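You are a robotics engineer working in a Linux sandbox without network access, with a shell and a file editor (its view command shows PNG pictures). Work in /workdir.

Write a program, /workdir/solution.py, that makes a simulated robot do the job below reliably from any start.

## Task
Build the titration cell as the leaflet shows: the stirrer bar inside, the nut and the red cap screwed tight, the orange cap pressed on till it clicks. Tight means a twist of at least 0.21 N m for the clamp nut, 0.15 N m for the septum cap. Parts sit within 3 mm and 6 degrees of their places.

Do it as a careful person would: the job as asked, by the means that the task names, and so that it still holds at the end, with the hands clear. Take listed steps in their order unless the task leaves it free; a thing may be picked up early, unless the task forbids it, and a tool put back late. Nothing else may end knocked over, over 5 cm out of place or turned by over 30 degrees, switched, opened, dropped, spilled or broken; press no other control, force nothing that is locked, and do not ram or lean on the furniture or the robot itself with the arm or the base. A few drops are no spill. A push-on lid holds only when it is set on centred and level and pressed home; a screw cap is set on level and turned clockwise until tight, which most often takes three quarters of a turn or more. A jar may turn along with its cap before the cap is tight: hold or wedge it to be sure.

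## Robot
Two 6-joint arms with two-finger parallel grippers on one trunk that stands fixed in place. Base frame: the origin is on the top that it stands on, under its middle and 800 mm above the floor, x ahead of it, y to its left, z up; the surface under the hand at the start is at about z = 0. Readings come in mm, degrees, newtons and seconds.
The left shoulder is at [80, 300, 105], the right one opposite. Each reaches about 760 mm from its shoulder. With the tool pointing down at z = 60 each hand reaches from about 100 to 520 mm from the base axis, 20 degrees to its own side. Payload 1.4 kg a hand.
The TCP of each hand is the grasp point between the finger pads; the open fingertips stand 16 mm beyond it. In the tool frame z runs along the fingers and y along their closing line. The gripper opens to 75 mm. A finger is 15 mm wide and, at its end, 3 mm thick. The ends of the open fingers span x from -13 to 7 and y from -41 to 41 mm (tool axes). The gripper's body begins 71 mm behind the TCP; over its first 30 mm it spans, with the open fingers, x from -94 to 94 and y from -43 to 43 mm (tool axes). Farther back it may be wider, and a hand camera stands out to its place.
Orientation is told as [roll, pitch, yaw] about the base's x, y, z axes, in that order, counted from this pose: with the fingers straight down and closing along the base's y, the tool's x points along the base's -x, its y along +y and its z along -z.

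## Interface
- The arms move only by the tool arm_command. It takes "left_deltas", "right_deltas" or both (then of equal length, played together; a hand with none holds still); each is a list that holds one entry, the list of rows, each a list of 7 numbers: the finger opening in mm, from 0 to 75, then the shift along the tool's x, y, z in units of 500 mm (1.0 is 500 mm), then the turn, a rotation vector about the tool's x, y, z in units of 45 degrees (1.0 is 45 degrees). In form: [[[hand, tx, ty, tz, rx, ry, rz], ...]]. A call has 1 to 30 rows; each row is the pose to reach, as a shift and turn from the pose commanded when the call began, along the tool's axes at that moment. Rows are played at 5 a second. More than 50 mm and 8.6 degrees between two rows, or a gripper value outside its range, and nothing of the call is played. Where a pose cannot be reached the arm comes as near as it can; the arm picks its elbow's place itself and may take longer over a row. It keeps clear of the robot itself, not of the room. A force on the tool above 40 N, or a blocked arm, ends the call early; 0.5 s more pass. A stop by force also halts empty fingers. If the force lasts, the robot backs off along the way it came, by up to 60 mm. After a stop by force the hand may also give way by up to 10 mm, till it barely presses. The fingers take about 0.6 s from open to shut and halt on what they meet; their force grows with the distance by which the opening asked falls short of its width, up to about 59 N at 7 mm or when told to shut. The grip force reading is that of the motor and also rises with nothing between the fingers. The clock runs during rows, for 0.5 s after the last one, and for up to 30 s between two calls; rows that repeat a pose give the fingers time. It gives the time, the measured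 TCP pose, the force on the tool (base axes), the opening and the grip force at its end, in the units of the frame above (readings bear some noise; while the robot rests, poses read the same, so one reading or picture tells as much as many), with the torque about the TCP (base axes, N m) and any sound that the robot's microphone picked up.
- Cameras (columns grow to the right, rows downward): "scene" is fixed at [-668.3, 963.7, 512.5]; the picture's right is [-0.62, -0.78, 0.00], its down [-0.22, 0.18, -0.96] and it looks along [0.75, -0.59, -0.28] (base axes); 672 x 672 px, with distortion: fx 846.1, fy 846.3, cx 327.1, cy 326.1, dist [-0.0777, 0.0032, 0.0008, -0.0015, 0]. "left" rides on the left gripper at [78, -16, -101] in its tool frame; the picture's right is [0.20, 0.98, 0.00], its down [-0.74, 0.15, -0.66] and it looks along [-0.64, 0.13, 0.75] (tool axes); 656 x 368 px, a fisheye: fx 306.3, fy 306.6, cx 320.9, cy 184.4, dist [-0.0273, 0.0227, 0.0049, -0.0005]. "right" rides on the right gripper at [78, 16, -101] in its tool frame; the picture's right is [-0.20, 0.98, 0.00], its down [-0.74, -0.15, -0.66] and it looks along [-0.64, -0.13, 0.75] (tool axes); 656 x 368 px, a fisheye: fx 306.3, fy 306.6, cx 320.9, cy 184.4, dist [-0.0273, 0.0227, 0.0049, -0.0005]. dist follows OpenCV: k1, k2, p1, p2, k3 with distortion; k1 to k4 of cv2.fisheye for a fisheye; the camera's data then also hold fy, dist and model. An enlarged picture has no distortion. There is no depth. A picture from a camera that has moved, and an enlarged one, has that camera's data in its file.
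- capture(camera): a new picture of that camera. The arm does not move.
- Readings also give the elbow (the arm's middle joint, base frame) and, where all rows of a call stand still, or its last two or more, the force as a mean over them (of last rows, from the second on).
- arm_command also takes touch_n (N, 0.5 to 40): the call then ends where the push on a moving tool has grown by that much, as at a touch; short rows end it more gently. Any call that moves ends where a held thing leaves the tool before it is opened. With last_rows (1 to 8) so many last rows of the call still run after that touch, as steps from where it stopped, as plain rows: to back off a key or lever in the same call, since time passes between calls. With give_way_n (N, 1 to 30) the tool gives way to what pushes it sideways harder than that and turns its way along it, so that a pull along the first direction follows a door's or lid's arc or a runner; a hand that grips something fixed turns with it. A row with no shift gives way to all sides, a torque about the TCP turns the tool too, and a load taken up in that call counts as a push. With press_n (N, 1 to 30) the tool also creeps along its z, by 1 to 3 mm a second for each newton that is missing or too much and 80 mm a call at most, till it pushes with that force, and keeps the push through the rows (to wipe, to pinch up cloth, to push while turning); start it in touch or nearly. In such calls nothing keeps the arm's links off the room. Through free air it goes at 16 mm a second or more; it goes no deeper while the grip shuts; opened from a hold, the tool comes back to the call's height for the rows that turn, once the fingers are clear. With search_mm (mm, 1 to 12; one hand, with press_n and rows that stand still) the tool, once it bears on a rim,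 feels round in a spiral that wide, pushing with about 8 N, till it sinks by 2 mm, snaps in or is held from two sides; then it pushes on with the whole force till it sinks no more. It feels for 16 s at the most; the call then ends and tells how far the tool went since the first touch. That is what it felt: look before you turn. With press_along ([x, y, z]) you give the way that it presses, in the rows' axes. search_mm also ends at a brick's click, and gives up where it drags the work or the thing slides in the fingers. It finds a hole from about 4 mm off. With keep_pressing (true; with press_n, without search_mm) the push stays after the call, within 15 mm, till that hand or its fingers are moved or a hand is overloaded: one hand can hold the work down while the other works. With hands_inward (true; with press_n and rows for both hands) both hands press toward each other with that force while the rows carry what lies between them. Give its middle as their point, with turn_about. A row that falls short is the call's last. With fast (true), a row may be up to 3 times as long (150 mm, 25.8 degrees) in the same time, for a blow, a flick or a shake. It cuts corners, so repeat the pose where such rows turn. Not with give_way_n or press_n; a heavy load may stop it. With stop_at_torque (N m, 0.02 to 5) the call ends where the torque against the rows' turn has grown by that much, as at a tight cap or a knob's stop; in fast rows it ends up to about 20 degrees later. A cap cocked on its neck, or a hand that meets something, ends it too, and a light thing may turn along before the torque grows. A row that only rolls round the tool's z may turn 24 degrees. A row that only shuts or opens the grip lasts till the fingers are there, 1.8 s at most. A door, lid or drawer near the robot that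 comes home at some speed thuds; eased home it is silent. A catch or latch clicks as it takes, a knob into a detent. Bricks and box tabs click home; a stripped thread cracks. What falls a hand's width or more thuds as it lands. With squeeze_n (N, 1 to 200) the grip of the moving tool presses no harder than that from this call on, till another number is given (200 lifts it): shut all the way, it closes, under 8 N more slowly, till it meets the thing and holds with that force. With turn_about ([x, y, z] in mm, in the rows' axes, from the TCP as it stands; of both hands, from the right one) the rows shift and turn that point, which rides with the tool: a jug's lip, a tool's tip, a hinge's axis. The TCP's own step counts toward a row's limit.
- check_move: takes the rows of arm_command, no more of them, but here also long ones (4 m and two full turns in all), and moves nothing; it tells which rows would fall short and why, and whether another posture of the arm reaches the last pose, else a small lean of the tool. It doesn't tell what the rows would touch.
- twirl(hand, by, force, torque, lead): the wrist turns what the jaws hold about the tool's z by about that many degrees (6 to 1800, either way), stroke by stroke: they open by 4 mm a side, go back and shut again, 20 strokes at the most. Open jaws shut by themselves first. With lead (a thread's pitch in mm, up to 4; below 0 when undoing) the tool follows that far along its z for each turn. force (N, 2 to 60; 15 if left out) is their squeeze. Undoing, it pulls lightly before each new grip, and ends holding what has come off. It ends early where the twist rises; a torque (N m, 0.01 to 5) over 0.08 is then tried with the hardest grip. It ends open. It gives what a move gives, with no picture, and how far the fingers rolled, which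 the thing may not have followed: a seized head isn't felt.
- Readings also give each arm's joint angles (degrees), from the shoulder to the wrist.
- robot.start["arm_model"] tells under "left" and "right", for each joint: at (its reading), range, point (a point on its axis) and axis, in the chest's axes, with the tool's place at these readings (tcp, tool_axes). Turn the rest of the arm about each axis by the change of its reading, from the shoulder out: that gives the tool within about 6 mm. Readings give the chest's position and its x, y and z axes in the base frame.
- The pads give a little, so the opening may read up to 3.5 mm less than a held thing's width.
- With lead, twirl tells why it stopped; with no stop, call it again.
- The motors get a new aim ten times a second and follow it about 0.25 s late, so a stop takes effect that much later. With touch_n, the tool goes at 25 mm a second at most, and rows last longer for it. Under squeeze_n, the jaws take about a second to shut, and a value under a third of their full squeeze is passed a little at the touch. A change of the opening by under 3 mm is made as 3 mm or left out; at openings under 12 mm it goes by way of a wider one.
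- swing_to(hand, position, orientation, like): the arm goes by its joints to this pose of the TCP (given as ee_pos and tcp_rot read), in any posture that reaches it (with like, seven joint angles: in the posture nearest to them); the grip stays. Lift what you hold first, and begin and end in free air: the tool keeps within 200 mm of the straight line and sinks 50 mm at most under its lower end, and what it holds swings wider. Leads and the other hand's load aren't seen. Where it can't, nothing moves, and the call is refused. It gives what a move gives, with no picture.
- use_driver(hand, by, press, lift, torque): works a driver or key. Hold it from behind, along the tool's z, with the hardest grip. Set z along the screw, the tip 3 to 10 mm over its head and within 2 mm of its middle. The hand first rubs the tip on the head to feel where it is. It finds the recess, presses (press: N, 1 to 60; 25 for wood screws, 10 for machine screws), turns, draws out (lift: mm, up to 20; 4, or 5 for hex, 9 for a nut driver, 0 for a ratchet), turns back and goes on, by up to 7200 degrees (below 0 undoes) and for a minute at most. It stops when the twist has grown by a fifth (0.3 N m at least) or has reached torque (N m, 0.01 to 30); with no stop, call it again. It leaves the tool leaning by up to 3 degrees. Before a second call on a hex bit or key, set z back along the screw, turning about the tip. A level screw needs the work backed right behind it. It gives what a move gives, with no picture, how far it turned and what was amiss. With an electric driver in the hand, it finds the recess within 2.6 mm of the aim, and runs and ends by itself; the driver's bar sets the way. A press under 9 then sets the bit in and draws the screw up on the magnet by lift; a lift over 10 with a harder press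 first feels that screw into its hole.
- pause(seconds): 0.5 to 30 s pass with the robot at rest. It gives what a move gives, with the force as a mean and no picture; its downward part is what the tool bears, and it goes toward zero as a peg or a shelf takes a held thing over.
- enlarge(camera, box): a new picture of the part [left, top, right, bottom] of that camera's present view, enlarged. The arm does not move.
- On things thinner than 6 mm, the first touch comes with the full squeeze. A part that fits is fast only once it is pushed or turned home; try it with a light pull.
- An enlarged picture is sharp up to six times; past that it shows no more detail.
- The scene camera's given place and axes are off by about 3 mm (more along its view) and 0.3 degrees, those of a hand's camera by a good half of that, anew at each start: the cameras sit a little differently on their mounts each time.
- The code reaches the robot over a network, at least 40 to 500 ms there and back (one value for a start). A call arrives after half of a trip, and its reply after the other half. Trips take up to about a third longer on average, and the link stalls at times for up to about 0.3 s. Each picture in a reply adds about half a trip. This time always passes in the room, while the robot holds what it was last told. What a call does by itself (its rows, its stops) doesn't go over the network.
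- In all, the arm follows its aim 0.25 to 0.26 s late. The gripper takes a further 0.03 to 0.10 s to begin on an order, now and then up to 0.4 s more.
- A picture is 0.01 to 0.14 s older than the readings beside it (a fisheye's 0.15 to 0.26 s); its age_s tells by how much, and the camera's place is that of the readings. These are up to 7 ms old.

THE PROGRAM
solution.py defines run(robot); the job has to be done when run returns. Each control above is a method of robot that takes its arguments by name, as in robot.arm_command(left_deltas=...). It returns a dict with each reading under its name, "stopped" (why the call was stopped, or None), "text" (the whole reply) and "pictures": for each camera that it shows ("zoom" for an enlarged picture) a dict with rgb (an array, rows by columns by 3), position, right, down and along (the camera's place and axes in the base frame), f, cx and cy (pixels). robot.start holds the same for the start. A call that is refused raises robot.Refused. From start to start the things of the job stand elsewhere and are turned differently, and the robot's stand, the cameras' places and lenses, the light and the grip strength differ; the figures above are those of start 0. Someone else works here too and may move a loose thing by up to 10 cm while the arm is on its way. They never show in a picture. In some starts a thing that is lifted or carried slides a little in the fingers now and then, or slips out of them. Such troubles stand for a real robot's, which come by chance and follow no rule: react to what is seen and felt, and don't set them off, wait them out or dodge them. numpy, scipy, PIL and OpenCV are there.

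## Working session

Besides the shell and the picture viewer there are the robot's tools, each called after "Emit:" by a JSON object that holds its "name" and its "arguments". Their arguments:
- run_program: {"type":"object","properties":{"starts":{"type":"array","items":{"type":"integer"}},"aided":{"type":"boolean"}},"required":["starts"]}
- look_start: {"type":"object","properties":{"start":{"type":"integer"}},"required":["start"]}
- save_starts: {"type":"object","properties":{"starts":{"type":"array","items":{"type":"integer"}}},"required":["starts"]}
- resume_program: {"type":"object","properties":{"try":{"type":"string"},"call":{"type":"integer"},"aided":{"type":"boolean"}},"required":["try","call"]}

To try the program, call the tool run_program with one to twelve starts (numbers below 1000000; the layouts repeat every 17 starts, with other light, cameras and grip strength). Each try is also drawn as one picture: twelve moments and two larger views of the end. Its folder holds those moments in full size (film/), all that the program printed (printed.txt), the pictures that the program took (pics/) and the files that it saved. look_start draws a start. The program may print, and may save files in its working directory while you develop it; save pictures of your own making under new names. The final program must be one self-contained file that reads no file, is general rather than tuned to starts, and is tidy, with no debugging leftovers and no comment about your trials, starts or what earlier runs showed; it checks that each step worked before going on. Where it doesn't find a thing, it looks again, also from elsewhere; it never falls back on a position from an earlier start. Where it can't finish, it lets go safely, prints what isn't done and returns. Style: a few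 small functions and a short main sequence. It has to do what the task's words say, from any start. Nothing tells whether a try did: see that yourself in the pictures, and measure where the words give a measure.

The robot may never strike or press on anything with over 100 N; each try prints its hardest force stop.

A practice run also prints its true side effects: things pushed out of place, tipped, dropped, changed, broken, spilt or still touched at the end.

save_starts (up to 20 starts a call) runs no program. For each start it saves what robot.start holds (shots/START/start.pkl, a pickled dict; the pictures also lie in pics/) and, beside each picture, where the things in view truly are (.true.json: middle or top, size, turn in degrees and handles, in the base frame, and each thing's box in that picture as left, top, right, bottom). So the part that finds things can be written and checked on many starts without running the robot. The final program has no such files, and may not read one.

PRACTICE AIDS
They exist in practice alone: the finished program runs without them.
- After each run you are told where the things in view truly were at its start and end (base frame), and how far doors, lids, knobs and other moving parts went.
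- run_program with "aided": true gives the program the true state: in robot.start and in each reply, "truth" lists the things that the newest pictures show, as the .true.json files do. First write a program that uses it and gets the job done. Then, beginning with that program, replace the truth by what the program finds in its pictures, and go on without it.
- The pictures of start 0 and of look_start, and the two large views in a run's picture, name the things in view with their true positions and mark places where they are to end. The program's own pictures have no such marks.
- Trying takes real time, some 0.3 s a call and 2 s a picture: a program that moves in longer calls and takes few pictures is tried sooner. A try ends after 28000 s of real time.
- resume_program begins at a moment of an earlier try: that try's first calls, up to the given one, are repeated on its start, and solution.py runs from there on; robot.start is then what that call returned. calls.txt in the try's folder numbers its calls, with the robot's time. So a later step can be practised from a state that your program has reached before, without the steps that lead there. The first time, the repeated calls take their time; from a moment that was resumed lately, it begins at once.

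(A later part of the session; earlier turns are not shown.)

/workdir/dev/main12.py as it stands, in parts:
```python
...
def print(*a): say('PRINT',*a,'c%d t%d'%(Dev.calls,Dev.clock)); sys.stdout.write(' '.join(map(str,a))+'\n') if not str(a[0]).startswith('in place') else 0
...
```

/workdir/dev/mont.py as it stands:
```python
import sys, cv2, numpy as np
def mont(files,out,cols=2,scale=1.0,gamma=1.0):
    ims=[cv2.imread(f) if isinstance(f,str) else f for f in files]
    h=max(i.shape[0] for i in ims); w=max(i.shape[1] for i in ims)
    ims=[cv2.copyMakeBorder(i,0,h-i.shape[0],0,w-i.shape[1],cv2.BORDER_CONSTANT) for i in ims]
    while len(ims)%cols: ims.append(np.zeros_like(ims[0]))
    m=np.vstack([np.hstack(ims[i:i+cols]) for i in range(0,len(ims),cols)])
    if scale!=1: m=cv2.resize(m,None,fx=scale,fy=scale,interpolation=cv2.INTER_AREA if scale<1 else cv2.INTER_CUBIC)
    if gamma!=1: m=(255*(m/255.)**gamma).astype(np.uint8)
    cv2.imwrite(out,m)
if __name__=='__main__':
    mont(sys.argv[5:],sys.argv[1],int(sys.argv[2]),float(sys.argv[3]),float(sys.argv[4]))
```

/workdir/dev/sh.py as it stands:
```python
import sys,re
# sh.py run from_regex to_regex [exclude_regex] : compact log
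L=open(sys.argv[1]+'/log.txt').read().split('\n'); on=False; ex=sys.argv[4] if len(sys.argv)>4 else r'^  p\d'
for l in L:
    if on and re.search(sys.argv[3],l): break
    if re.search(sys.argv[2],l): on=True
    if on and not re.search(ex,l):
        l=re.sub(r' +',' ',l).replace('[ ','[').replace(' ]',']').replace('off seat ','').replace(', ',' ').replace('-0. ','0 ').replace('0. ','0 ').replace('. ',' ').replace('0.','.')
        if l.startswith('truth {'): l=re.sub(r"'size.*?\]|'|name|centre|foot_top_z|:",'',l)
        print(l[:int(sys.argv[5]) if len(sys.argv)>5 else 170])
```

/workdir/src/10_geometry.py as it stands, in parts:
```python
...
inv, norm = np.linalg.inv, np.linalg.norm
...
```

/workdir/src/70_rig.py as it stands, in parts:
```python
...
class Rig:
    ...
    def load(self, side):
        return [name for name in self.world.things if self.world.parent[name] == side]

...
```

```bash
cd /workdir; python3 dev/sh.py runs/018_start125 '== drying' 'ZZZZ' '^  (p|i)\d' 200 | head -70
```

```text
== drying tube c957
plan right lean 34 stop None
held [28 .1 51.2] [-.6 0 -.8] 17.9
hands ['left' 'right']
 align c1004 [-.7 0 16.5] tilt .2 lag [.5 .1 -.4 -.2 -.1 .1] F [-.7 -.5 .3] [.02 .0 .04] q4 65 g 17.9
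 lower c1007 [.6 1.5 11.3] tilt .8 lag [-.2 -.9 -3.3 -.6 .6 .1] F [-1.8 -1.4 -.4] [.03 .01 .01] q4 62 g 17.9
 seen c1009 [.4 1 11.] tilt .9 lag [-.2 -.9 -3.3 -.6 .6 .1] F [-1.8 -1.4 -.4] [.03 .01 .01] q4 62 g 17.9
 pressed 5 c1011 [.1 -.1 3.2] tilt .8 lag [-1 -.5 4.3 .2 -.6 .3] F [.0 -.5 -1.0] [.01 .02 .02] q4 62 g 17.9
 seen c1013 [.2 .3 3.1] tilt .5 lag [-1 -.5 4.3 .2 -.6 .3] F [.0 -.5 -1.0] [.01 .02 .02] q4 62 g 17.9
 pressed 10 c1015 [-.4 -.3 1.2] tilt .7 lag [-.6 0 6.1 .4 -.8 .4] F [-.5 .0 -1.0] [.0 -.04 .03] q4 62 g 17.9
 seen c1018 [.5 .3 2.4] tilt .7 lag [-.7 -.1 5.5 .3 -.7 .4] F [.6 .1 -.7] [.0 -.01 -.01] q4 62 g 17.9
 F 1019 [-.2 -.8 1.5] lag [-29 -21.7 -4.1 -8.2 1.9 .3]
 pressed 15 c1020 [-.1 1.3 2.6] tilt .6 lag [-.2 -1 5.3 .3 -.8 .2] F [-.4 -.6 -.7] [.02 .04 .01] q4 62 g 17.9
 push_home False c1021 [.7 .6 2.1] tilt .8 lag [-.2 -1 5.3 .3 -.8 .2] F [-.4 -.6 -.7] [.02 .04 .01] q4 62 g 17.9
 align c1045 [-.4 .6 16.2] tilt .1 lag [.3 -.4 -.2 -.1 0 .] F [-.6 -.6 -.4] [.03 .0 .0] q4 65 g 17.9
 lower c1051 [1 1.5 -.6] tilt .7 lag [-.6 -.9 -3.1 -.5 .5 .] F [.6 -1.0 .0] [.02 .0 -.03] q4 60 g 17.9
 seen c1052 [1.5 1.7 -.5] tilt 1.6 lag [-.6 -.9 -3.1 -.5 .5 .] F [.6 -1.0 .0] [.02 .0 -.03] q4 60 g 17.9
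 pressed 5 c1054 [1.4 1.9 -.7] tilt 1.6 lag [-.4 -1.2 -2.9 -.3 .6 -.1] F [-.5 -1.7 -.9] [.01 -.01 -.02] q4 60 g 17.9
 seen c1055 [1.4 1.8 -.7] tilt 1.5 lag [-.4 -1.2 -2.9 -.3 .6 -.1] F [-.5 -1.7 -.9] [.01 -.01 -.02] q4 60 g 17.9
 F 1056 [-.5 -.1 9.6] lag [-22.8 -16.2 -36.6 -6.5 9.4 .2]
 pressed 10 c1057 [1.5 1.5 -.5] tilt 1.6 lag [-.4 -.9 -3 -.4 .7 .] F [-.4 -.1 .8] [.0 .02 .01] q4 59 g 17.9
 push_home True c1058 [1.6 1.5 -.5] tilt 1.7 lag [-.4 -.9 -3 -.4 .7 .] F [-.4 -.1 .8] [.0 .02 .01] q4 59 g 17.9
in_place True [2.1 -.5 2.5]
truth { drying tube  [352.0 -77.0 189.0]  yaw -53.0 tilt 0  [157.0 22.0]}
PRINT in place: drying tube c1061 t2276
== orange cap c1061
plan right lean 34 stop None
held [7 0 2.1] [-.6 0 -.8] 23.9
hands ['left' 'right']
 align c1112 [.1 .1 14.6] tilt .2 lag [-.1 -.2 .3 0 -.2 .6] F [.9 -.3 -.7] [.01 .01 .03] q4 66 g 23.9
 lower c1115 [-.1 -.2 5.5] tilt 1.0 lag [.3 .3 -2.6 -.7 .8 .7] F [-.7 -.3 -1.9] [.02 -.04 .0] q4 62 g 23.9
 seen c1117 [0 -.1 5.3] tilt 1.0 lag [.3 .3 -2.6 -.7 .8 .7] F [-.7 -.3 -1.9] [.02 -.04 .0] q4 62 g 23.9
 pressed 5 c1119 [.3 0 5.4] tilt .8 lag [-.2 .2 -2.7 -.7 .3 .8] F [-1.0 -.3 1.4] [.0 .02 -.01] q4 62 g 23.9
 seen c1121 [.3 0 5.1] tilt .7 lag [-.2 .2 -2.7 -.7 .3 .8] F [-1.0 -.3 1.4] [.0 .02 -.01] q4 62 g 23.9
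 F 1122 [.2 .5 1.0] lag [-2.6 -15.8 -37.1 -7.2 9.1 .4]
 pressed 10 c1123 [-.4 -.3 5.2] tilt .7 lag [.5 .5 -2.7 -.7 .3 .9] F [-1.3 -.4 -1.8] [.03 -.01 -.01] q4 62 g 23.9
 seen c1126 [.1 -.2 5.4] tilt .8 lag [.4 .5 -2.9 -.8 .4 .9] F [-1.1 -.6 -2.2] [.02 -.05 .01] q4 62 g 23.9
 ! 1127 ['heard: snap']
 F 1127 [-.8 .3 13.7] lag [-31.5 -24.4 -49.8 -1.2 13.1 .5]
 pressed 15 c1128 [-.5 .5 3.9] tilt .7 lag [.9 -.2 -1.4 -.7 .2 .8] F [-.3 -.3 -1.1] [.04 .0 -.01] q4 62 g 23.9
 seen c1129 [-.3 .1 3.9] tilt .5 lag [.9 -.2 -1.4 -.7 .2 .8] F [-.3 -.3 -1.1] [.04 .0 -.01] q4 62 g 23.9
 F 1130 [-.2 -.1 17.7] lag [-44.2 -33.3 -59.7 -13 16.8 .5]
 pressed 20 c1131 [.2 -.3 3.9] tilt .5 lag [.4 .1 -1.3 -.6 .1 .8] F [-1.6 -1.1 -.8] [.02 -.02 .02] q4 62 g 23.9
 seen c1132 [0 -.1 3.8] tilt .3 lag [.4 .1 -1.3 -.6 .1 .8] F [-1.6 -1.1 -.8] [.02 -.02 .02] q4 62 g 23.9
 F 1133 [1.3 .4 21.6] lag [-56.2 -43.3 -67.3 -16.1 2.9 .4]
 pressed 25 c1134 [-.2 -.4 4.] tilt .5 lag [.6 .4 -1.4 -.8 .3 .8] F [-.8 -.8 .1] [.05 -.03 .02] q4 62 g 23.9
 seen c1135 [-.2 -.3 4.] tilt .3 lag [.6 .4 -1.4 -.8 .3 .8] F [-.8 -.8 .1] [.05 -.03 .02] q4 62 g 23.9
 F 1136 [-.4 .3 25.5] lag [-70 -53.1 -75.3 -19.1 25.4 .5]
 pressed 30 c1137 [.2 -.6 3.9] tilt .4 lag [0 .7 -1.3 -.6 0 .9] F [-.1 .5 -.2] [.02 -.04 .0] q4 62 g 23.9
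 seen c1138 [.1 -.2 3.7] tilt .5 lag [0 .7 -1.3 -.6 0 .9] F [-.1 .5 -.2] [.02 -.04 .0] q4 62 g 23.9
 F 1139 [-.7 .5 32.4] lag [-82.1 -62.6 -81.3 -22.1 29.3 .3]
 pressed 35 c1140 [-.1 -.3 4.] tilt .5 lag [.2 .8 -1.4 -.7 .1 .9] F [-1.0 -1.4 -1.7] [.04 -.03 .0] q4 62 g 23.9
 push_home False c1141 [0 -.2 3.8] tilt .5 lag [.2 .8 -1.4 -.7 .1 .9] F [-1.0 -1.4 -1.7] [.04 -.03 .0] q4 62 g 23.9
 align c1165 [.3 -.5 14.8] tilt .1 lag [-.3 .3 .1 .1 0 .] F [-.1 -.9 -1.3] [.02 -.02 -.03] q4 67 g 23.9
 lower c1171 [-.3 -.3 -1.1] tilt .3 lag [.2 0 -2.9 -.2 .1 .1] F [-1.7 -1.5 -1.4] [.02 -.04 -.03] q4 63 g 23.9
 seen c1172 [.1 -.1 -1.5] tilt .2 lag [.2 0 -2.9 -.2 .1 .1] F [-1.7 -1.5 -1.4] [.02 -.04 -.03] q4 63 g 23.9
 pressed 5 c1174 [-.2 .2 -1.9] tilt .4 lag [.4 -.2 -2.5 -.4 0 -.1] F [-1.9 -.6 -.2] [.01 .02 .05] q4 63 g 23.9
 seen c1175 [-.3 0 -2.] tilt .3 lag [.4 -.2 -2.5 -.4 0 -.1] F [-1.9 -.6 -.2] [.01 .02 .05] q4 63 g 23.9
 F 1176 [-1.1 -1.7 1.0] lag [-2.6 -15.5 -37.2 -6.8 8.6 -.4]
 pressed 10 c1177 [.2 -.4 -1.6] tilt .5 lag [-.1 .2 -2.8 -.6 -.1 .] F [-1.9 -.9 -1.4] [.03 -.02 -.02] q4 63 g 23.9
 seen c1178 [.3 -.2 -1.7] tilt .5 lag [-.1 .2 -2.8 -.6 -.1 .] F [-1.9 -.9 -1.4] [.03 -.02 -.02] q4 63 g 23.9
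 F 1179 [-1.6 -1.3 14.9] lag [-31.3 -24.1 -5.9 -9.7 12.6 -.2]
 pressed 15 c1180 [-.1 .4 -1.7] tilt .5 lag [.2 -.5 -2.8 -.6 -.1 .] F [-.1 -.4 .5] [.02 -.02 -.01] q4 63 g 23.9
 seen c1181 [1.1 .6 2.4] tilt .7 lag [.2 -.5 -2.8 -.6 -.1 .] F [-.1 -.4 .5] [.02 -.02 -.01] q4 63 g 23.9
 F 1182 [-.1 -.5 18.1] lag [-43.9 -33.2 -58.8 -12.8 16.6 -.4]
 pressed 20 c1183 [1.2 .5 2.1] tilt .7 lag [0 -.5 -2.6 -.6 -.3 .1] F [-.7 -.5 1.0] [-.03 .03 -.02] q4 63 g 23.9
 seen c1184 [1.3 .6 2.3] tilt .7 lag [0 -.5 -2.6 -.6 -.3 .1] F [-.7 -.5 1.0] [-.03 .03 -.02] q4 63 g 23.9
 F 1185 [-1.9 -1.0 21.7] lag [-55.6 -43 -68.5 -15.7 2.6 -.5]
 pressed 25 c1186 [1.2 0 2.2] tilt 1.0 lag [.1 0 -2.5 -.7 .1 .3] F [-.4 .1 1.1] [.02 .05 .0] q4 62 g 23.9
 seen c1187 [1.1 .5 2.4] tilt .9 lag [.1 0 -2.5 -.7 .1 .3] F [-.4 .1 1.1] [.02 .05 .0] q4 62 g 23.9Traceback (most recent call last):
  File "/workdir/dev/sh.py", line 10, in <module>
    print(l[:int(sys.argv[5]) if len(sys.argv)>5 else 170])
    ~~~~~^^^^^^^^^^^^^^^^^^^^^^^^^^^^^^^^^^^^^^^^^^^^^^^^^^
BrokenPipeError: [Errno 32] Broken pipe
```

```bash
cd /workdir; python3 dev/sh.py runs/018_start131 '== stirrer' '== orange' '^  (p|i)\d|regrip|seen|^   F' 130 2>/dev/null | head -170
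```

```text
== stirrer bar c142
plan right lean 40 stop None
held [16.6 0 28.8] [-.6 0 -.8] 6.9
hands ['left' 'right']
 align c182 [-.2 -.3 51.] tilt .1 lag [0 0 0 0 0 .] F [1.4 .9 1.0] [-.04 .0 .01] q4 77 g 6.8
truth { stirrer bar  [27.0 23.0 5.0]  yaw -88.0 tilt 90  [45.0 55.0]}
PRINT in place: stirrer bar c185 t297
== lid c185
plan left lean 34 stop None
held [45.9 1.3 24.7] [-.6 0 -.8] 15.0
hands ['right' 'left']
 align c239 [1.7 -1 25.3] tilt .3 lag [-1.4 .9 -.2 .1 .2 -.2] F [.3 -.6 -1.4] [-.05 .05 .01] q4 75 g 15.0
 lower c244 [-.1 -1.9 .3] tilt .4 lag [0 1.8 -3.4 .3 -.1 -.3] F [.4 -1.2 .8] [.16 -.05 -.01] q4 69 g 15.0
 pressed 5 c248 [.2 -2.2 .3] tilt .4 lag [.2 2 -3 .3 -.1 -.1] F [-.4 .4 .4] [.01 -.03 .05] q4 69 g 15.0
 pressed 10 c252 [.4 -2.1 .5] tilt .4 lag [.1 1.9 -3 .5 -.1 -.2] F [.0 .3 -.7] [.07 .01 -.02] q4 69 g 15.0
 push_home True c254 [.5 -2.1 .5] tilt .2 lag [.1 1.9 -3 .5 -.1 -.2] F [.0 .3 -.7] [.07 .01 -.02] q4 69 g 15.0
in_place True [1.7 .3 .4]
truth { cell lid  [291.0 33.0 129.0]  yaw -44.0 tilt 0  [105.0 152.0]}
PRINT in place: lid c258 t418
== clamp nut c258
plan left lean 16 stop None
held [2.5 0 21.2] [-.3 0 -1.] 26.4
hands ['right' 'left']
 align c302 [.2 0 1.8] tilt .1 lag [0 0 0 0 0 .] F [1.9 -1.5 -.5] [-.01 .0 -.04] q4 72 g 26.4
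 lower c305 [.1 -.3 7.8] tilt 1.2 lag [.4 0 -2.9 .7 .9 -.1] F [-2.0 1.6 -2.0] [.16 -.01 .03] q4 70 g 26.3
 push_home True c307 [.4 .2 7.9] tilt 1.1 lag [.4 0 -2.9 .7 .9 -.1] F [-2.0 1.6 -2.0] [.16 -.01 .03] q4 70 g 26.3
range [80 55]
 turn -65.0 did -64.8 tw -.02 True [-3.1 3.3 -2.5] 13.5
 turn -12.0 did -119.9 tw .04 True [-2.8 .3 -.6] 1.7
 turn -12.0 did -12.2 tw .02 True [-1.6 1.1 .1] 1.6
 turn -12.0 did -119.9 tw .05 True [.4 -.6 -.2] 8.4
 turn -12.0 did -119.6 tw .03 True [-1.3 1.5 1.0] 9.6
 turn -12.0 did -119.7 tw .05 True [-1.8 .7 .1] 1.5
 turn -12.0 did -119.8 tw .05 True [-1.1 .7 -.2] 9.9
 turn -12.0 did -119.9 tw .05 True [-1.6 .0 -.8] 1.5
 turn -12.0 did -12.3 tw .06 True [-2.6 .4 -.3] 1.3
 turn -12.0 did -119.8 tw .02 True [-1.2 .0 -.8] 1.6
 turn -12.0 did -119.8 tw .10 True [-2.3 .7 .3] 1.9
 turn -12.0 did -12.1 tw .02 True [-1.8 .7 -.4] 1.3
 turn -12.0 did -119.9 tw .02 True [-1.5 .3 -.8] 9.8
 turn -12.0 did -12.0 tw -.01 True [-1.1 .4 -.1] 1.6
 turn -12.0 did -12.1 tw .05 True [-2.5 -.2 -.6] 9.9
 turn -12.0 did -12.1 tw .04 True [-1.5 -.7 -.4] 1.2
 turn -12.0 did -12.1 tw .02 True [-.7 -.3 .3] 1.5
 turn -12.0 did -119.9 tw .05 True [-1.1 -.7 .1] 1.0
 ! 472 ['stopped in row 16 (left hand): the torque grew by the amount asked; the commanded pose is now the measured one']
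 turn -12.0 did -64.7 tw -.05 False [1.0 .2 .1] 1.4
 turn -2.0 did -.7 tw .21 True [.5 -.7 .7] 53.4
 turn -.7 did -.5 tw .24 True [1.8 -1.0 -1.0] 53.1
 turn -.7 did -.7 tw .24 True [1.3 -1.4 .3] 53.0
 turn -.7 did -.4 tw .24 True [.3 -1.9 1.0] 53.0
 turn -.7 did -.7 tw .26 True [.9 -1.8 1.0] 52.6
 turn -.7 did -.6 tw .27 True [.6 -2.1 .7] 52.9
 turn -.7 did -.6 tw .37 True [.6 -2.8 -.1] 52.8
 turn -.7 did -.5 tw .39 True [.2 -2.0 1.0] 53.1
 turn -.7 did -.9 tw .34 True [.9 -1.5 -.2] 53.4
 turn -.7 did -.5 tw .39 True [.8 -1.5 .8] 53.3
 turn -.7 did -.7 tw .31 True [.6 -2.4 .6] 53.3
 turn -.7 did -.7 tw .33 True [.3 -1.6 .5] 52.7
 turn -.7 did -.6 tw .38 True [.5 -1.8 -.2] 53.3
 turn -.7 did -.5 tw .41 True [.3 -2.2 .9] 53.4
 tighten True c495 [1.2 .2 -.2] tilt .3 lag [-.5 -.6 1 -.3 -.1 -2.5] F [.3 -2.2 .9] [.12 -.08 .41] q4 69 g 26.8
in_place True [1.3 -.5 .5]
truth { clamp nut  [325.0 7.0 135.0]  yaw 65.0 tilt 0  [126.0 143.0]}
PRINT in place: clamp nut c498 t900
== septum c498
plan left lean 40 stop None
held [1.4 0 21.] [-.6 0 -.8] 13.3
hands ['right' 'left']
 align c550 [.5 -.4 1.3] tilt .3 lag [-.3 .2 -1 .1 .1 -.1] F [-.9 .6 .0] [.02 .02 -.03] q4 44 g 13.3
 lower c553 [.1 -.9 4.4] tilt .8 lag [.2 .6 -3.9 .7 .4 .] F [-.9 1.6 1.3] [-.02 -.02 -.02] q4 41 g 13.3
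 pressed 5 c557 [.3 .1 .6] tilt .3 lag [.3 0 0 .1 -.3 -.1] F [.1 .5 -.5] [-.02 .02 .03] q4 42 g 13.3
 pressed 10 c561 [.1 -.3 .5] tilt .3 lag [.2 .5 -.3 -.1 -.3 -.] F [-1.0 1.1 -.2] [-.03 -.02 .02] q4 42 g 13.3
 push_home True c563 [.1 -.1 .3] tilt .2 lag [.2 .5 -.3 -.1 -.3 -.] F [-1.0 1.1 -.2] [-.03 -.02 .02] q4 42 g 13.3
in_place True [.3 .2 .1]
truth { septum  [257.0 .0 154.0]  yaw 2.0 tilt 0  [146.0 162.0]}
PRINT in place: septum c567 t1001
== red cap c567
plan left lean 22 stop None
held [4.4 0 23.6] [-.4 0 -.9] 23.7
hands ['right' 'left']
 align c610 [.3 0 19.9] tilt .1 lag [0 0 0 0 0 .] F [.6 -.8 .4] [.03 .0 .0] q4 72 g 23.7
 lower c614 [-.1 -.6 4.2] tilt .6 lag [.4 .5 -3 .5 .2 -.1] F [-.3 .1 .6] [.01 .05 .02] q4 67 g 23.7
 push_home True c616 [.2 -.5 4.3] tilt .6 lag [.4 .5 -3 .5 .2 -.1] F [-.3 .1 .6] [.01 .05 .02] q4 67 g 23.7
range [60 60]
 turn -6.0 did -59.7 tw .03 True [-.6 .5 .6] 13.1
 turn -12.0 did -119.8 tw .05 True [-1.4 1.9 -.5] 1.0
 turn -12.0 did -119.9 tw .04 True [-1.7 .2 -.6] 1.8
 turn -12.0 did -119.9 tw .01 True [-1.7 .5 -.1] 1.7
 turn -12.0 did -119.7 tw .05 True [-2.3 .8 .8] 9.1
 turn -12.0 did -119.9 tw .03 True [-.8 1.1 .3] 1.8
 ! 673 ['stopped in row 16 (left hand): the torque grew by the amount asked; the commanded pose is now the measured one']
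 turn -12.0 did -65.5 tw .03 False [.0 .4 .8] 1.7
 turn -2.0 did -.1 tw .16 True [-.3 1.1 .3] 53.4
 turn -.7 did -.1 tw .20 True [-.6 1.2 -.1] 52.6
 turn -.7 did -.5 tw .30 True [.2 .3 -.5] 52.3
 turn -.7 did -.6 tw .33 True [-1.3 .6 .5] 52.8
 tighten True c682 [-.1 -.1 .6] tilt .7 lag [-.1 -.2 -.1 -.4 0 -2.7] F [-1.3 .6 .5] [-.28 .02 .33] q4 68 g 24.1
in_place True [.2 .4 .8]
truth { septum cap  [257.0 .0 156.0]  yaw 136.0 tilt 0  [145.0 166.0]}
PRINT in place: red cap c685 t1233
== yellow stopper c685
plan right lean 22 stop None
held [9.9 -.1 35.3] [-.4 0 -.9] 16.8
hands ['left' 'right']
 align c736 [0 -.3 17.3] tilt .1 lag [-.1 .4 -.2 -.1 0 .1] F [-1.5 -.1 .2] [.0 .0 -.02] q4 70 g 16.6
 lower c742 [.8 -.1 -.1] tilt .5 lag [-.8 .2 -3.1 -.2 .4 .1] F [.0 -.6 1.8] [-.05 .01 -.02] q4 65 g 16.6
 pressed 5 c746 [.2 .3 .2] tilt .6 lag [-.6 .1 -3.3 -.3 .5 -.1] F [-.1 -2.4 .7] [.01 -.01 .01] q4 65 g 16.6
 pressed 10 c750 [.4 -.1 .] tilt .5 lag [-.8 .4 -3.1 -.3 .5 .] F [-.4 -1.8 .2] [.0 .01 .01] q4 65 g 16.6
 push_home True c752 [.3 .1 .1] tilt .6 lag [-.8 .4 -3.1 -.3 .5 .] F [-.4 -1.8 .2] [.0 .01 .01] q4 65 g 16.6
in_place True [.2 .1 .2]
truth { yellow stopper  [308.0 21.0 14.0]  yaw -164.0 tilt 0  [124.0 156.0]}
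PRINT in place: yellow stopper c756 t1341
== blue electrode c756
plan right lean 34 stop None
held [54.5 .4 92.7] [-.5 0 -.8] 16.0
hands ['left' 'right']
 align c806 [-.2 -.6 78.4] tilt .2 lag [0 .3 .9 .2 0 .] F [-1.3 -.2 .2] [.0 -.02 -.01] q4 67 g 15.9
 lower c814 [2.4 -.1 .7] tilt .8 lag [-1.8 .5 -1.9 -.1 .7 .1] F [-.3 .6 .0] [-.04 -.05 -.03] q4 46 g 15.9
 pressed 5 c818 [-.3 .3 .5] tilt .1 lag [-1.4 .1 -1.8 .1 .5 .] F [-.5 .1 1.1] [-.08 .01 .01] q4 47 g 15.9
 pressed 10 c822 [.4 .5 .4] tilt .3 lag [-1.6 .4 -1.5 0 .5 -.] F [-.3 -.7 -.5] [.02 -.01 -.03] q4 47 g 15.9
 push_home True c824 [.2 .2 .7] tilt .2 lag [-1.6 .4 -1.5 0 .5 -.] F [-.3 -.7 -.5] [.02 -.01 -.03] q4 47 g 15.9
in_place True [.7 .6 .4]
truth { blue indicator electrode  [277.0 52.0 121.0]  yaw -51.0 tilt 0  [62.0 18.0]}
PRINT in place: blue electrode c828 t1458
== green electrode c828
plan right lean 34 stop None
held [5.8 -.1 87.3] [-.6 0 -.8] 24.4
hands ['left' 'right']
 align c880 [-.3 0 74.8] tilt .2 lag [0 0 0 0 0 .] F [1.6 1.1 .5] [-.03 .06 -.03] q4 67 g 24.4
 lower c888 [.5 1.2 .6] tilt .5 lag [-.2 -1.1 -3 -.4 .6 -.1] F [-.5 -.7 -.7] [.01 .0 -.02] q4 48 g 24.4
 pressed 5 c892 [1.4 0 .7] tilt .6 lag [-.7 -.8 -3.1 -.3 .7 -.1] F [-.6 -1.3 .6] [-.04 .0 -.05] q4 48 g 24.4
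 pressed 10 c896 [.4 .2 .5] tilt .3 lag [-.5 -.7 -3.1 -.4 .4 -.] F [-1.3 -1.5 -1.0] [.0 -.02 .01] q4 48 g 24.4
 push_home True c898 [.3 .2 .4] tilt .3 lag [-.5 -.7 -3.1 -.4 .4 -.] F [-1.3 -1.5 -1.0] [.0 -.02 .01] q4 48 g 24.4
in_place True [.4 .3 .2]
truth { green generator electrode  [279.0 22.0 121.0]  yaw 16.0 tilt 0  [72.0 17.0]}
PRINT in place: green electrode c902 t1573
== drying tube c902
plan right lean 28 stop None
held [22.1 .3 53.6] [-.5 0 -.9] 17.8
hands ['left' 'right']
 align c944 [.9 1.3 16.1] tilt .1 lag [-.8 -1.2 -.2 -.1 0 .] F [-.5 -.5 -1.3] [.01 -.02 .02] q4 70 g 17.8
 lower c949 [.1 .5 -.3] tilt .4 lag [0 -.3 -3.1 -.3 .2 .1] F [-.7 -1.0 .4] [-.06 .01 -.02] q4 65 g 17.8
 pressed 5 c953 [.3 .7 -.1] tilt .8 lag [.1 -.1 -3.2 -.5 .3 .2] F [-1.2 -1.0 -.5] [.02 -.02 -.04] q4 65 g 17.8
 pressed 10 c957 [.5 .6 -.4] tilt .3 lag [-.3 -.5 -3 -.3 .1 .3] F [.7 1.0 3.5] [-.09 .07 .01] q4 65 g 17.8
 push_home True c959 [.7 .6 -.3] tilt .2 lag [-.3 -.5 -3 -.3 .1 .3] F [.7 1.0 3.5] [-.09 .07 .01] q4 65 g 17.8
in_place True [.7 -.2 .4]
truth { drying tube  [279.0 22.0 189.0]  yaw -43.0 tilt 0  [157.0 22.0]}
PRINT in place: drying tube c963 t1672
```

```bash
cd /workdir; cat > dev/t28.py <<'E'
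import pickle,glob,sys
run=sys.argv[1]; names=sys.argv[2:]; last={}
for f in sorted(glob.glob(run+'/dbg/*.pkl'),key=lambda f:int(f.split('/')[-1][:-4])):
    d=pickle.load(open(f,'rb'))
    for n,t in d['truth'].items():
        if any(n.startswith(x) for x in names):
            v=(t['centre'],t['yaw'],t['tilt'])
            if last.get(n)!=v: print(d['call'],n,v); last[n]=v
E
python3 dev/t28.py runs/018_start131 stand clamp red | tail -60; python3 dev/t28.py runs/018_start125 stand | tail
```

```text
6 stand ([286.0, 29.0, 67.0], -44.0, 0)
6 clamp nut ([435.0, 300.0, 9.0], 108.0, 0)
6 red cap ([131.0, 81.0, 11.0], 111.0, 0)
281 clamp nut ([433.0, 300.0, 44.0], 108.0, 1)
290 clamp nut ([325.0, 68.0, 152.0], 83.0, 1)
295 clamp nut ([326.0, 69.0, 146.0], 83.0, 1)
306 clamp nut ([325.0, 70.0, 142.0], 80.0, 0)
314 clamp nut ([325.0, 70.0, 142.0], 16.0, 0)
320 clamp nut ([325.0, 70.0, 141.0], -103.0, 0)
328 clamp nut ([325.0, 70.0, 141.0], 137.0, 0)
337 clamp nut ([325.0, 70.0, 141.0], 16.0, 0)
344 clamp nut ([325.0, 70.0, 140.0], -103.0, 0)
351 clamp nut ([325.0, 70.0, 140.0], 137.0, 0)
359 clamp nut ([325.0, 70.0, 139.0], 17.0, 0)
366 clamp nut ([325.0, 70.0, 139.0], -103.0, 0)
376 clamp nut ([325.0, 70.0, 138.0], 137.0, 0)
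386 clamp nut ([325.0, 70.0, 138.0], 17.0, 0)
395 clamp nut ([325.0, 70.0, 138.0], -103.0, 0)
405 clamp nut ([325.0, 70.0, 137.0], 137.0, 0)
415 clamp nut ([325.0, 70.0, 137.0], 17.0, 0)
425 clamp nut ([325.0, 70.0, 136.0], -103.0, 0)
435 clamp nut ([325.0, 70.0, 136.0], 137.0, 0)
445 clamp nut ([325.0, 70.0, 136.0], 17.0, 0)
455 clamp nut ([325.0, 70.0, 135.0], -104.0, 0)
465 clamp nut ([325.0, 70.0, 135.0], 137.0, 0)
475 clamp nut ([325.0, 70.0, 135.0], 73.0, 0)
498 clamp nut ([325.0, 70.0, 135.0], 65.0, 0)
584 red cap ([129.0, 82.0, 45.0], 111.0, 1)
593 red cap ([257.0, -1.0, 184.0], 146.0, 0)
600 red cap ([256.0, 0.0, 176.0], 146.0, 1)
607 red cap ([257.0, 0.0, 175.0], 145.0, 1)
615 red cap ([257.0, 0.0, 160.0], 145.0, 0)
623 red cap ([257.0, 0.0, 159.0], 85.0, 0)
630 red cap ([257.0, 0.0, 158.0], -37.0, 0)
640 red cap ([257.0, 0.0, 158.0], -159.0, 0)
650 red cap ([257.0, 0.0, 157.0], 81.0, 0)
656 red cap ([257.0, 0.0, 156.0], -39.0, 0)
666 red cap ([257.0, 0.0, 156.0], -159.0, 0)
676 red cap ([257.0, 0.0, 156.0], 137.0, 0)
685 red cap ([257.0, 0.0, 156.0], 136.0, 0)
751 red cap ([257.0, 0.0, 155.0], 136.0, 0)
1063 clamp nut ([325.0, 70.0, 135.0], 66.0, 0)
1160 red cap ([257.0, -1.0, 155.0], 136.0, 0)
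6 stand ([353.0, -87.0, 67.0], -166.0, 0)
```

```bash
cd /workdir; python3 dev/sh.py runs/018_start125 '== stirrer' '== drying' '^  (p|i)\d|regrip|seen|^   F|align|lower|press|push_home|did -[0-9]{2}' 130 2>/dev/null | head -120; cat runs/018_start125/printed.txt | tail -20
```

```text
== stirrer bar c149
plan right lean 0 stop None
held [-.4 0 32.] [0 0 -1.] 6.8
hands ['left' 'right']
truth { stirrer bar  [343.0 -78.0 5.0]  yaw -91.0 tilt 90  [45.0 56.0]}
PRINT in place: stirrer bar c187 t378
== lid c187
plan right lean 28 stop None
held [41.6 -1.6 29.8] [-.5 0 -.9] 14.8
hands ['left' 'right']
in_place True [.3 0 .7]
truth { cell lid  [355.0 -93.0 129.0]  yaw -166.0 tilt 0  [105.0 152.0]}
PRINT in place: lid c262 t524
== clamp nut c262
plan right lean 16 stop None
held [2.3 0 21.] [-.3 0 -1.] 26.6
hands ['left' 'right']
range [60 85]
 ! 464 ['stopped in row 16 (right hand): the torque grew by the amount asked; the commanded pose is now the measured one']
 turn -2.0 did -.2 tw .18 True [-.9 -.1 -.1] 58.1
 turn -.7 did -.2 tw .26 True [-.3 -.7 -1.1] 58.2
 turn -.7 did -.5 tw .30 True [-.7 -.2 -.1] 57.7
 turn -.7 did -.9 tw .27 True [.1 .6 .4] 57.5
 turn -.7 did -.3 tw .28 True [-.9 -1.1 -.5] 58.7
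 turn -.7 did -.8 tw .37 True [.1 -2.1 .9] 57.8
 turn -.7 did -.6 tw .31 True [-1.3 -.8 -.2] 57.9
 turn -.7 did -.5 tw .35 True [-1.3 -.1 .6] 57.8
 turn -.7 did -.6 tw .35 True [.1 -.4 .8] 58.2
 turn -.7 did -.8 tw .35 True [.5 -.2 .8] 58.3
 turn -.7 did -.4 tw .42 True [.2 -.9 .5] 58.1
 tighten True c481 [.5 .3 -.1] tilt .4 lag [-.5 .8 0 0 0 -3.2] F [.2 -.9 .5] [-.03 .05 .42] q4 67 g 27.0
in_place True [.7 -.4 .3]
truth { clamp nut  [367.0 -142.0 135.0]  yaw 139.0 tilt 0  [126.0 143.0]}
PRINT in place: clamp nut c484 t1080
== septum c484
plan right lean 22 stop None
held [5.7 0 24.1] [-.4 0 -.9] 13.3
hands ['left' 'right']
in_place True [.2 .2 .2]
truth { septum  [345.0 -48.0 154.0]  yaw 151.0 tilt 0  [146.0 162.0]}
PRINT in place: septum c545 t1193
== red cap c545
plan left lean 28 stop None
held [6.8 0 22.8] [-.5 0 -.9] 23.9
hands ['right' 'left']
range [50 45]
 ! 676 ['stopped in row 2 (left hand): the torque grew by the amount asked; the commanded pose is now the measured one']
 turn -95.0 did -1.8 tw -.04 False [-.4 1.8 -.3] 11.3
 turn -2.0 did -.4 tw .27 True [-.3 -.8 -.7] 57.9
 turn -.7 did -.4 tw .32 True [.3 -1.4 -.1] 58.3
 tighten True c685 [.3 .1 .1] tilt .5 lag [-.5 -.3 -.3 -.1 .3 -2.] F [.3 -1.4 -.1] [-.01 -.07 .32] q4 64 g 23.9
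in_place True [.4 .1 .7]
truth { septum cap  [344.0 -47.0 155.0]  yaw -62.0 tilt 0  [145.0 166.0]}
PRINT in place: red cap c688 t1518
== yellow stopper c688
plan right lean 22 stop None
held [9.3 0 34.6] [-.4 0 -.9] 16.7
hands ['left' 'right']
in_place True [.1 .1 .1]
truth { yellow stopper  [335.0 -102.0 14.0]  yaw 156.0 tilt 0  [124.0 156.0]}
PRINT in place: yellow stopper c743 t1628
== blue electrode c743
plan right lean 34 stop None
held [56.4 .1 93.8] [-.6 0 -.8] 16.0
hands ['left' 'right']
in_place True [2 .3 1.]
truth { blue indicator electrode  [377.0 -92.0 121.0]  yaw -53.0 tilt 0  [62.0 18.0]}
PRINT in place: blue electrode c816 t1772
== green electrode c816
plan right lean 16 stop [140 -20 .]
held [26.5 -.9 98.7] [-.3 0 -1.] 25.1
plan left lean 46 stop None
held [68.4 .5 75.] [-.7 0 -.7] 24.3
hands ['right' 'left']
in_place True [.5 -.6 1.]
truth { green generator electrode  [351.0 -77.0 121.0]  yaw 158.0 tilt 0  [72.0 17.0]}
PRINT in place: green electrode c957 t2073
Traceback (most recent call last):
  File "solution.py", line 1814, in run
    _run(instrument(robot))
    ~~~~^^^^^^^^^^^^^^^^^^^
  File "solution.py", line 1701, in run
    free_hands(rig)
    ~~~~~~~~~~^^^^^
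  File "solution.py", line 1645, in free_hands
    set_down(rig, side, name, pose(spot) @ spin(heading(world[name][:3, 0])))
    ~~~~~~~~^^^^^^^^^^^^^^^^^^^^^^^^^^^^^^^^^^^^^^^^^^^^^^^^^^^^^^^^^^^^^^^^^
  File "solution.py", line 1404, in set_down
    rig.reach(side, shifted(rest @ inv(world.local[name]), UP * 30))
    ~~~~~~~~~^^^^^^^^^^^^^^^^^^^^^^^^^^^^^^^^^^^^^^^^^^^^^^^^^^^^^^^
  File "solution.py", line 1074, in reach
    raise Mishap(f"the {side} hand was stopped on its way")
<run_path>.Mishap: the right hand was stopped on its way
```

```bash
cd /workdir; cat > dev/t29.py <<'E'
exec(open('/workdir/dev/lib.py').read())
for run in sys.argv[1:]:
    last={}; prev=None
    for f in sorted(glob.glob(run+'/dbg/*.pkl'),key=lambda f:int(f.split('/')[-1][:-4])):
        d=pickle.load(open(f,'rb')); rd=d['state']['read']
        for n,t in d['truth'].items():
            c=np.array(t['centre'])
            if n in last and norm((c-last[n][0])[:2])>12 and abs(c[2]-last[n][0][2])<2 and c[2]<80:
                print(run,n,'calls',last[n][1],d['call'],last[n][0],c,'yaw',last[n][2],t['yaw'],'hands',rd['left'][:3,3].round(),rd['right'][:3,3].round())
            last[n]=(c,d['call'],t['yaw'])
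E
python3 dev/t29.py runs/*; ls runs
```

```text
runs/015_start12 red cap calls 484 493 [286.  23.  58.] [264.  23.  58.] yaw 2.0 177.0 hands [288. 165. 252.] [300.  24. 160.]
runs/018_start123 stand calls 210 215 [304.  15.  67.] [216.  22.  67.] yaw 10.0 10.0 hands [ 150. -116.  163.] [-52. 164. 347.]
002_start0
003_start0
004_start12
004_start6
005_start12
005_start29
006_start6
007_start6
008_start6
009_start6
010_start6
011_start6
012_start6
013_start102
013_start103
013_start104
013_start105
013_start106
013_start107
013_start109
013_start110
013_start111
013_start112
013_start113
013_start116
014_start12
014_start6
015_start1
015_start12
015_start6
017_start121
017_start123
018_start123
018_start125
018_start131
```

```bash
cd /workdir; python3 dev/sh.py runs/018_start123 'SURVEY' 'ZZZ' '^XX' 220 2>/dev/null | head -40; grep -n ' stand ' runs/018_start123/log.txt | head -40 | cut -c1-150
```

```text
SURVEY 218 calls 156 pics 377s BAD:stand[93 -8 -.]/0 ele:9 sto:7 lea:3 sti:4 lid:4 cla:5 sep:7 red:7 yel:7 blu:8 gre:8 dry:8 ora:6
== stirrer bar c218
plan right lean 0 stop None
 p157 r stirrer bar .84 [4.3 3 1.6 .6 .2 -.1] chi 3 est-true [-1.3 -4.7 -1.] 0
 p158 r stirrer bar .88 [.2 -.8 .8 .3 .2 .] chi 3 est-true [1.7 -2.3 -1.] 0
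 p159 r stirrer bar .90 [-.1 .2 .3 0 0 -.] chi 0 est-true [1.6 -2.3 -1.] 0
 p160 r stirrer bar .73 [.2 -.9 0 -.2 -.1 .] chi 1 est-true [1.6 -1.6 -1.] 0
held [-1.2 -.1 31.6] [0 0 -1.] 6.6
 p161 l stand .17 [-5.2 -1.7 5.2 -.3 .6 -.3] chi 12 est-true [92.3 -5.8 -.6] 0
 ! 256 ["left hand out of reach approached as far as the arm can: row 21 (row 21: the arm would meet the robot's body; short by 26.0 mm and 4.0 degrees)"]
 ! 260 ['left hand out of reach approached as far as the arm can: row 14 (row 14: joint 4 at its end (1 is at the shoulder); short by 6.0 mm and 4.0 degrees)']
 ! 262 ['left hand out of reach approached as far as the arm can: row 1 (row 1: joint 4 at its end (1 is at the shoulder); short by 18.0 mm and 4.0 degrees)']
 ! 264 ['left hand out of reach approached as far as the arm can: row 1 (row 1: joint 4 at its end (1 is at the shoulder); short by 25.0 mm and 5.0 degrees)']
 ! 266 ['left hand out of reach approached as far as the arm can: row 1 (row 1: joint 4 at its end (1 is at the shoulder); short by 29.0 mm and 6.0 degrees)']
 ! 268 ['left hand out of reach approached as far as the arm can: row 1 (row 1: joint 4 at its end (1 is at the shoulder); short by 18.0 mm and 6.0 degrees)']
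 ! 270 ['left hand out of reach approached as far as the arm can: row 1 (row 1: joint 4 at its end (1 is at the shoulder); short by 24.0 mm and 6.0 degrees)']
 ! 272 ['left hand out of reach approached as far as the arm can: row 1 (row 1: joint 4 at its end (1 is at the shoulder); short by 25.0 mm and 6.0 degrees)']
 ! 274 ['left hand out of reach approached as far as the arm can: row 1 (row 1: joint 4 at its end (1 is at the shoulder); short by 5.0 mm and 3.0 degrees)']
 ! 276 ['left hand out of reach approached as far as the arm can: row 1 (row 1: joint 4 at its end (1 is at the shoulder); short by 15.0 mm and 4.0 degrees)']
 ! 278 ['left hand out of reach approached as far as the arm can: row 1 (row 1: joint 4 at its end (1 is at the shoulder); short by 11.0 mm and 3.0 degrees)']
 ! 280 ['left hand out of reach approached as far as the arm can: row 1 (row 1: joint 4 at its end (1 is at the shoulder); short by 26.0 mm and 6.0 degrees)']
 ! 282 ['left hand out of reach approached as far as the arm can: row 1 (row 1: joint 4 at its end (1 is at the shoulder); short by 15.0 mm and 3.0 degrees)']
 ! 284 ['left hand out of reach approached as far as the arm can: row 1 (row 1: joint 4 at its end (1 is at the shoulder); short by 15.0 mm and 3.0 degrees)']
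 ! 286 ['left hand out of reach approached as far as the arm can: row 1 (row 1: joint 4 at its end (1 is at the shoulder); short by 2.0 mm and 7.0 degrees)']
 ! 288 ['left hand out of reach approached as far as the arm can: row 1 (row 1: joint 4 at its end (1 is at the shoulder); short by 12.0 mm and 4.0 degrees)']
 ! 290 ['left hand out of reach approached as far as the arm can: row 1 (row 1: joint 4 at its end (1 is at the shoulder); short by 18.0 mm and 6.0 degrees)']
 ! 292 ['left hand out of reach approached as far as the arm can: row 1 (row 1: joint 4 at its end (1 is at the shoulder); short by 11.0 mm and 4.0 degrees)']
 ! 294 ['left hand out of reach approached as far as the arm can: row 1 (row 1: joint 4 at its end (1 is at the shoulder); short by 27.0 mm and 7.0 degrees)']
 ! 296 ['left hand out of reach approached as far as the arm can: row 1 (row 1: joint 4 at its end (1 is at the shoulder); short by 1.0 mm and 3.0 degrees)']
 ! 298 ['left hand out of reach approached as far as the arm can: row 1 (row 1: joint 4 at its end (1 is at the shoulder); short by 15.0 mm and 3.0 degrees)']
 ! 300 ['left hand out of reach approached as far as the arm can: row 1 (row 1: joint 4 at its end (1 is at the shoulder); short by 27.0 mm and 7.0 degrees)']
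PRINT the stand is lost; not done: stirrer bar lid clamp nut septum red cap yellow stopper blue electrode green electrode drying tube orange cap c301 t544
 ! 303 ['left hand out of reach approached as far as the arm can: row 1 (row 1: joint 4 at its end (1 is at the shoulder); short by 3.0 mm and .0 degrees)']
 ! 304 ['left hand out of reach approached as far as the arm can: row 1 (row 1: joint 4 at its end (1 is at the shoulder); short by 7.0 mm and 5.0 degrees)']
 p189 r stirrer bar .76 [0 -.2 -.2 -.2 -.1 .] chi 0 est-true [.3 -1.1 .1] 0

3:  i2 stand FOUND [349.  59.  21.] 0.67 0.27 0.65 up 1 true off 1
4:  i5 stand FOUND [319.  -0.  21.] 0.68 0.32 0.92 up 1 true off 2
5:  i6 stand FOUND [319.  -0.  21.] 0.69 0.34 0.90 up 1 true off 1
6:  p7 l stand 0.65 [-2.7  1.6 -1.   0.5 -0.1  0.3] chi 1 est-true [ 1.6  0.4 -0.5] 0
8:  p9 r stand 0.67 [-7.1  7.1 -5.6  0.   0.4  2.7] chi 1 est-true [ 2.3 -1.  -0.5] 0
9:  p10 r stand 0.61 [ 0.4 -5.1 -1.  -0.6  0.6 -0.4] chi 3 est-true [ 5.2  0.9 -0.5] 0
10:  p13 l stand 0.66 [-0.2 -0.3 -1.9 -0.1  0.2 -0.1] chi 1 est-true [ 4.9 -0.2 -0.5] 0
13:  p16 l stand 0.63 [ 0.7 -1.4 -0.2 -0.1 -0.1  0.1] chi 0 est-true [ 5.1  0.5 -0.5] 0
17:  p23 r stand 0.64 [ 0.7  0.7 -0.7  0.1 -0.1  0.1] chi 0 est-true [ 5.3 -0.1 -0.5] 0
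18:  p25 r stand 0.65 [-0.5 -1.1 -0.3 -0.2  0.3 -0.1] chi 1 est-true [ 5.4 -0.  -0.6] 0
45:  p161 l stand 0.17 [-5.2 -1.7  5.2 -0.3  0.6 -0.3] chi 12 est-true [92.3 -5.8 -0.6] 0
68:PRINT the stand is lost; not done: stirrer bar, lid, clamp nut, septum, red cap, yellow stopper, blue electrode, green electrode, drying tube, oran
```

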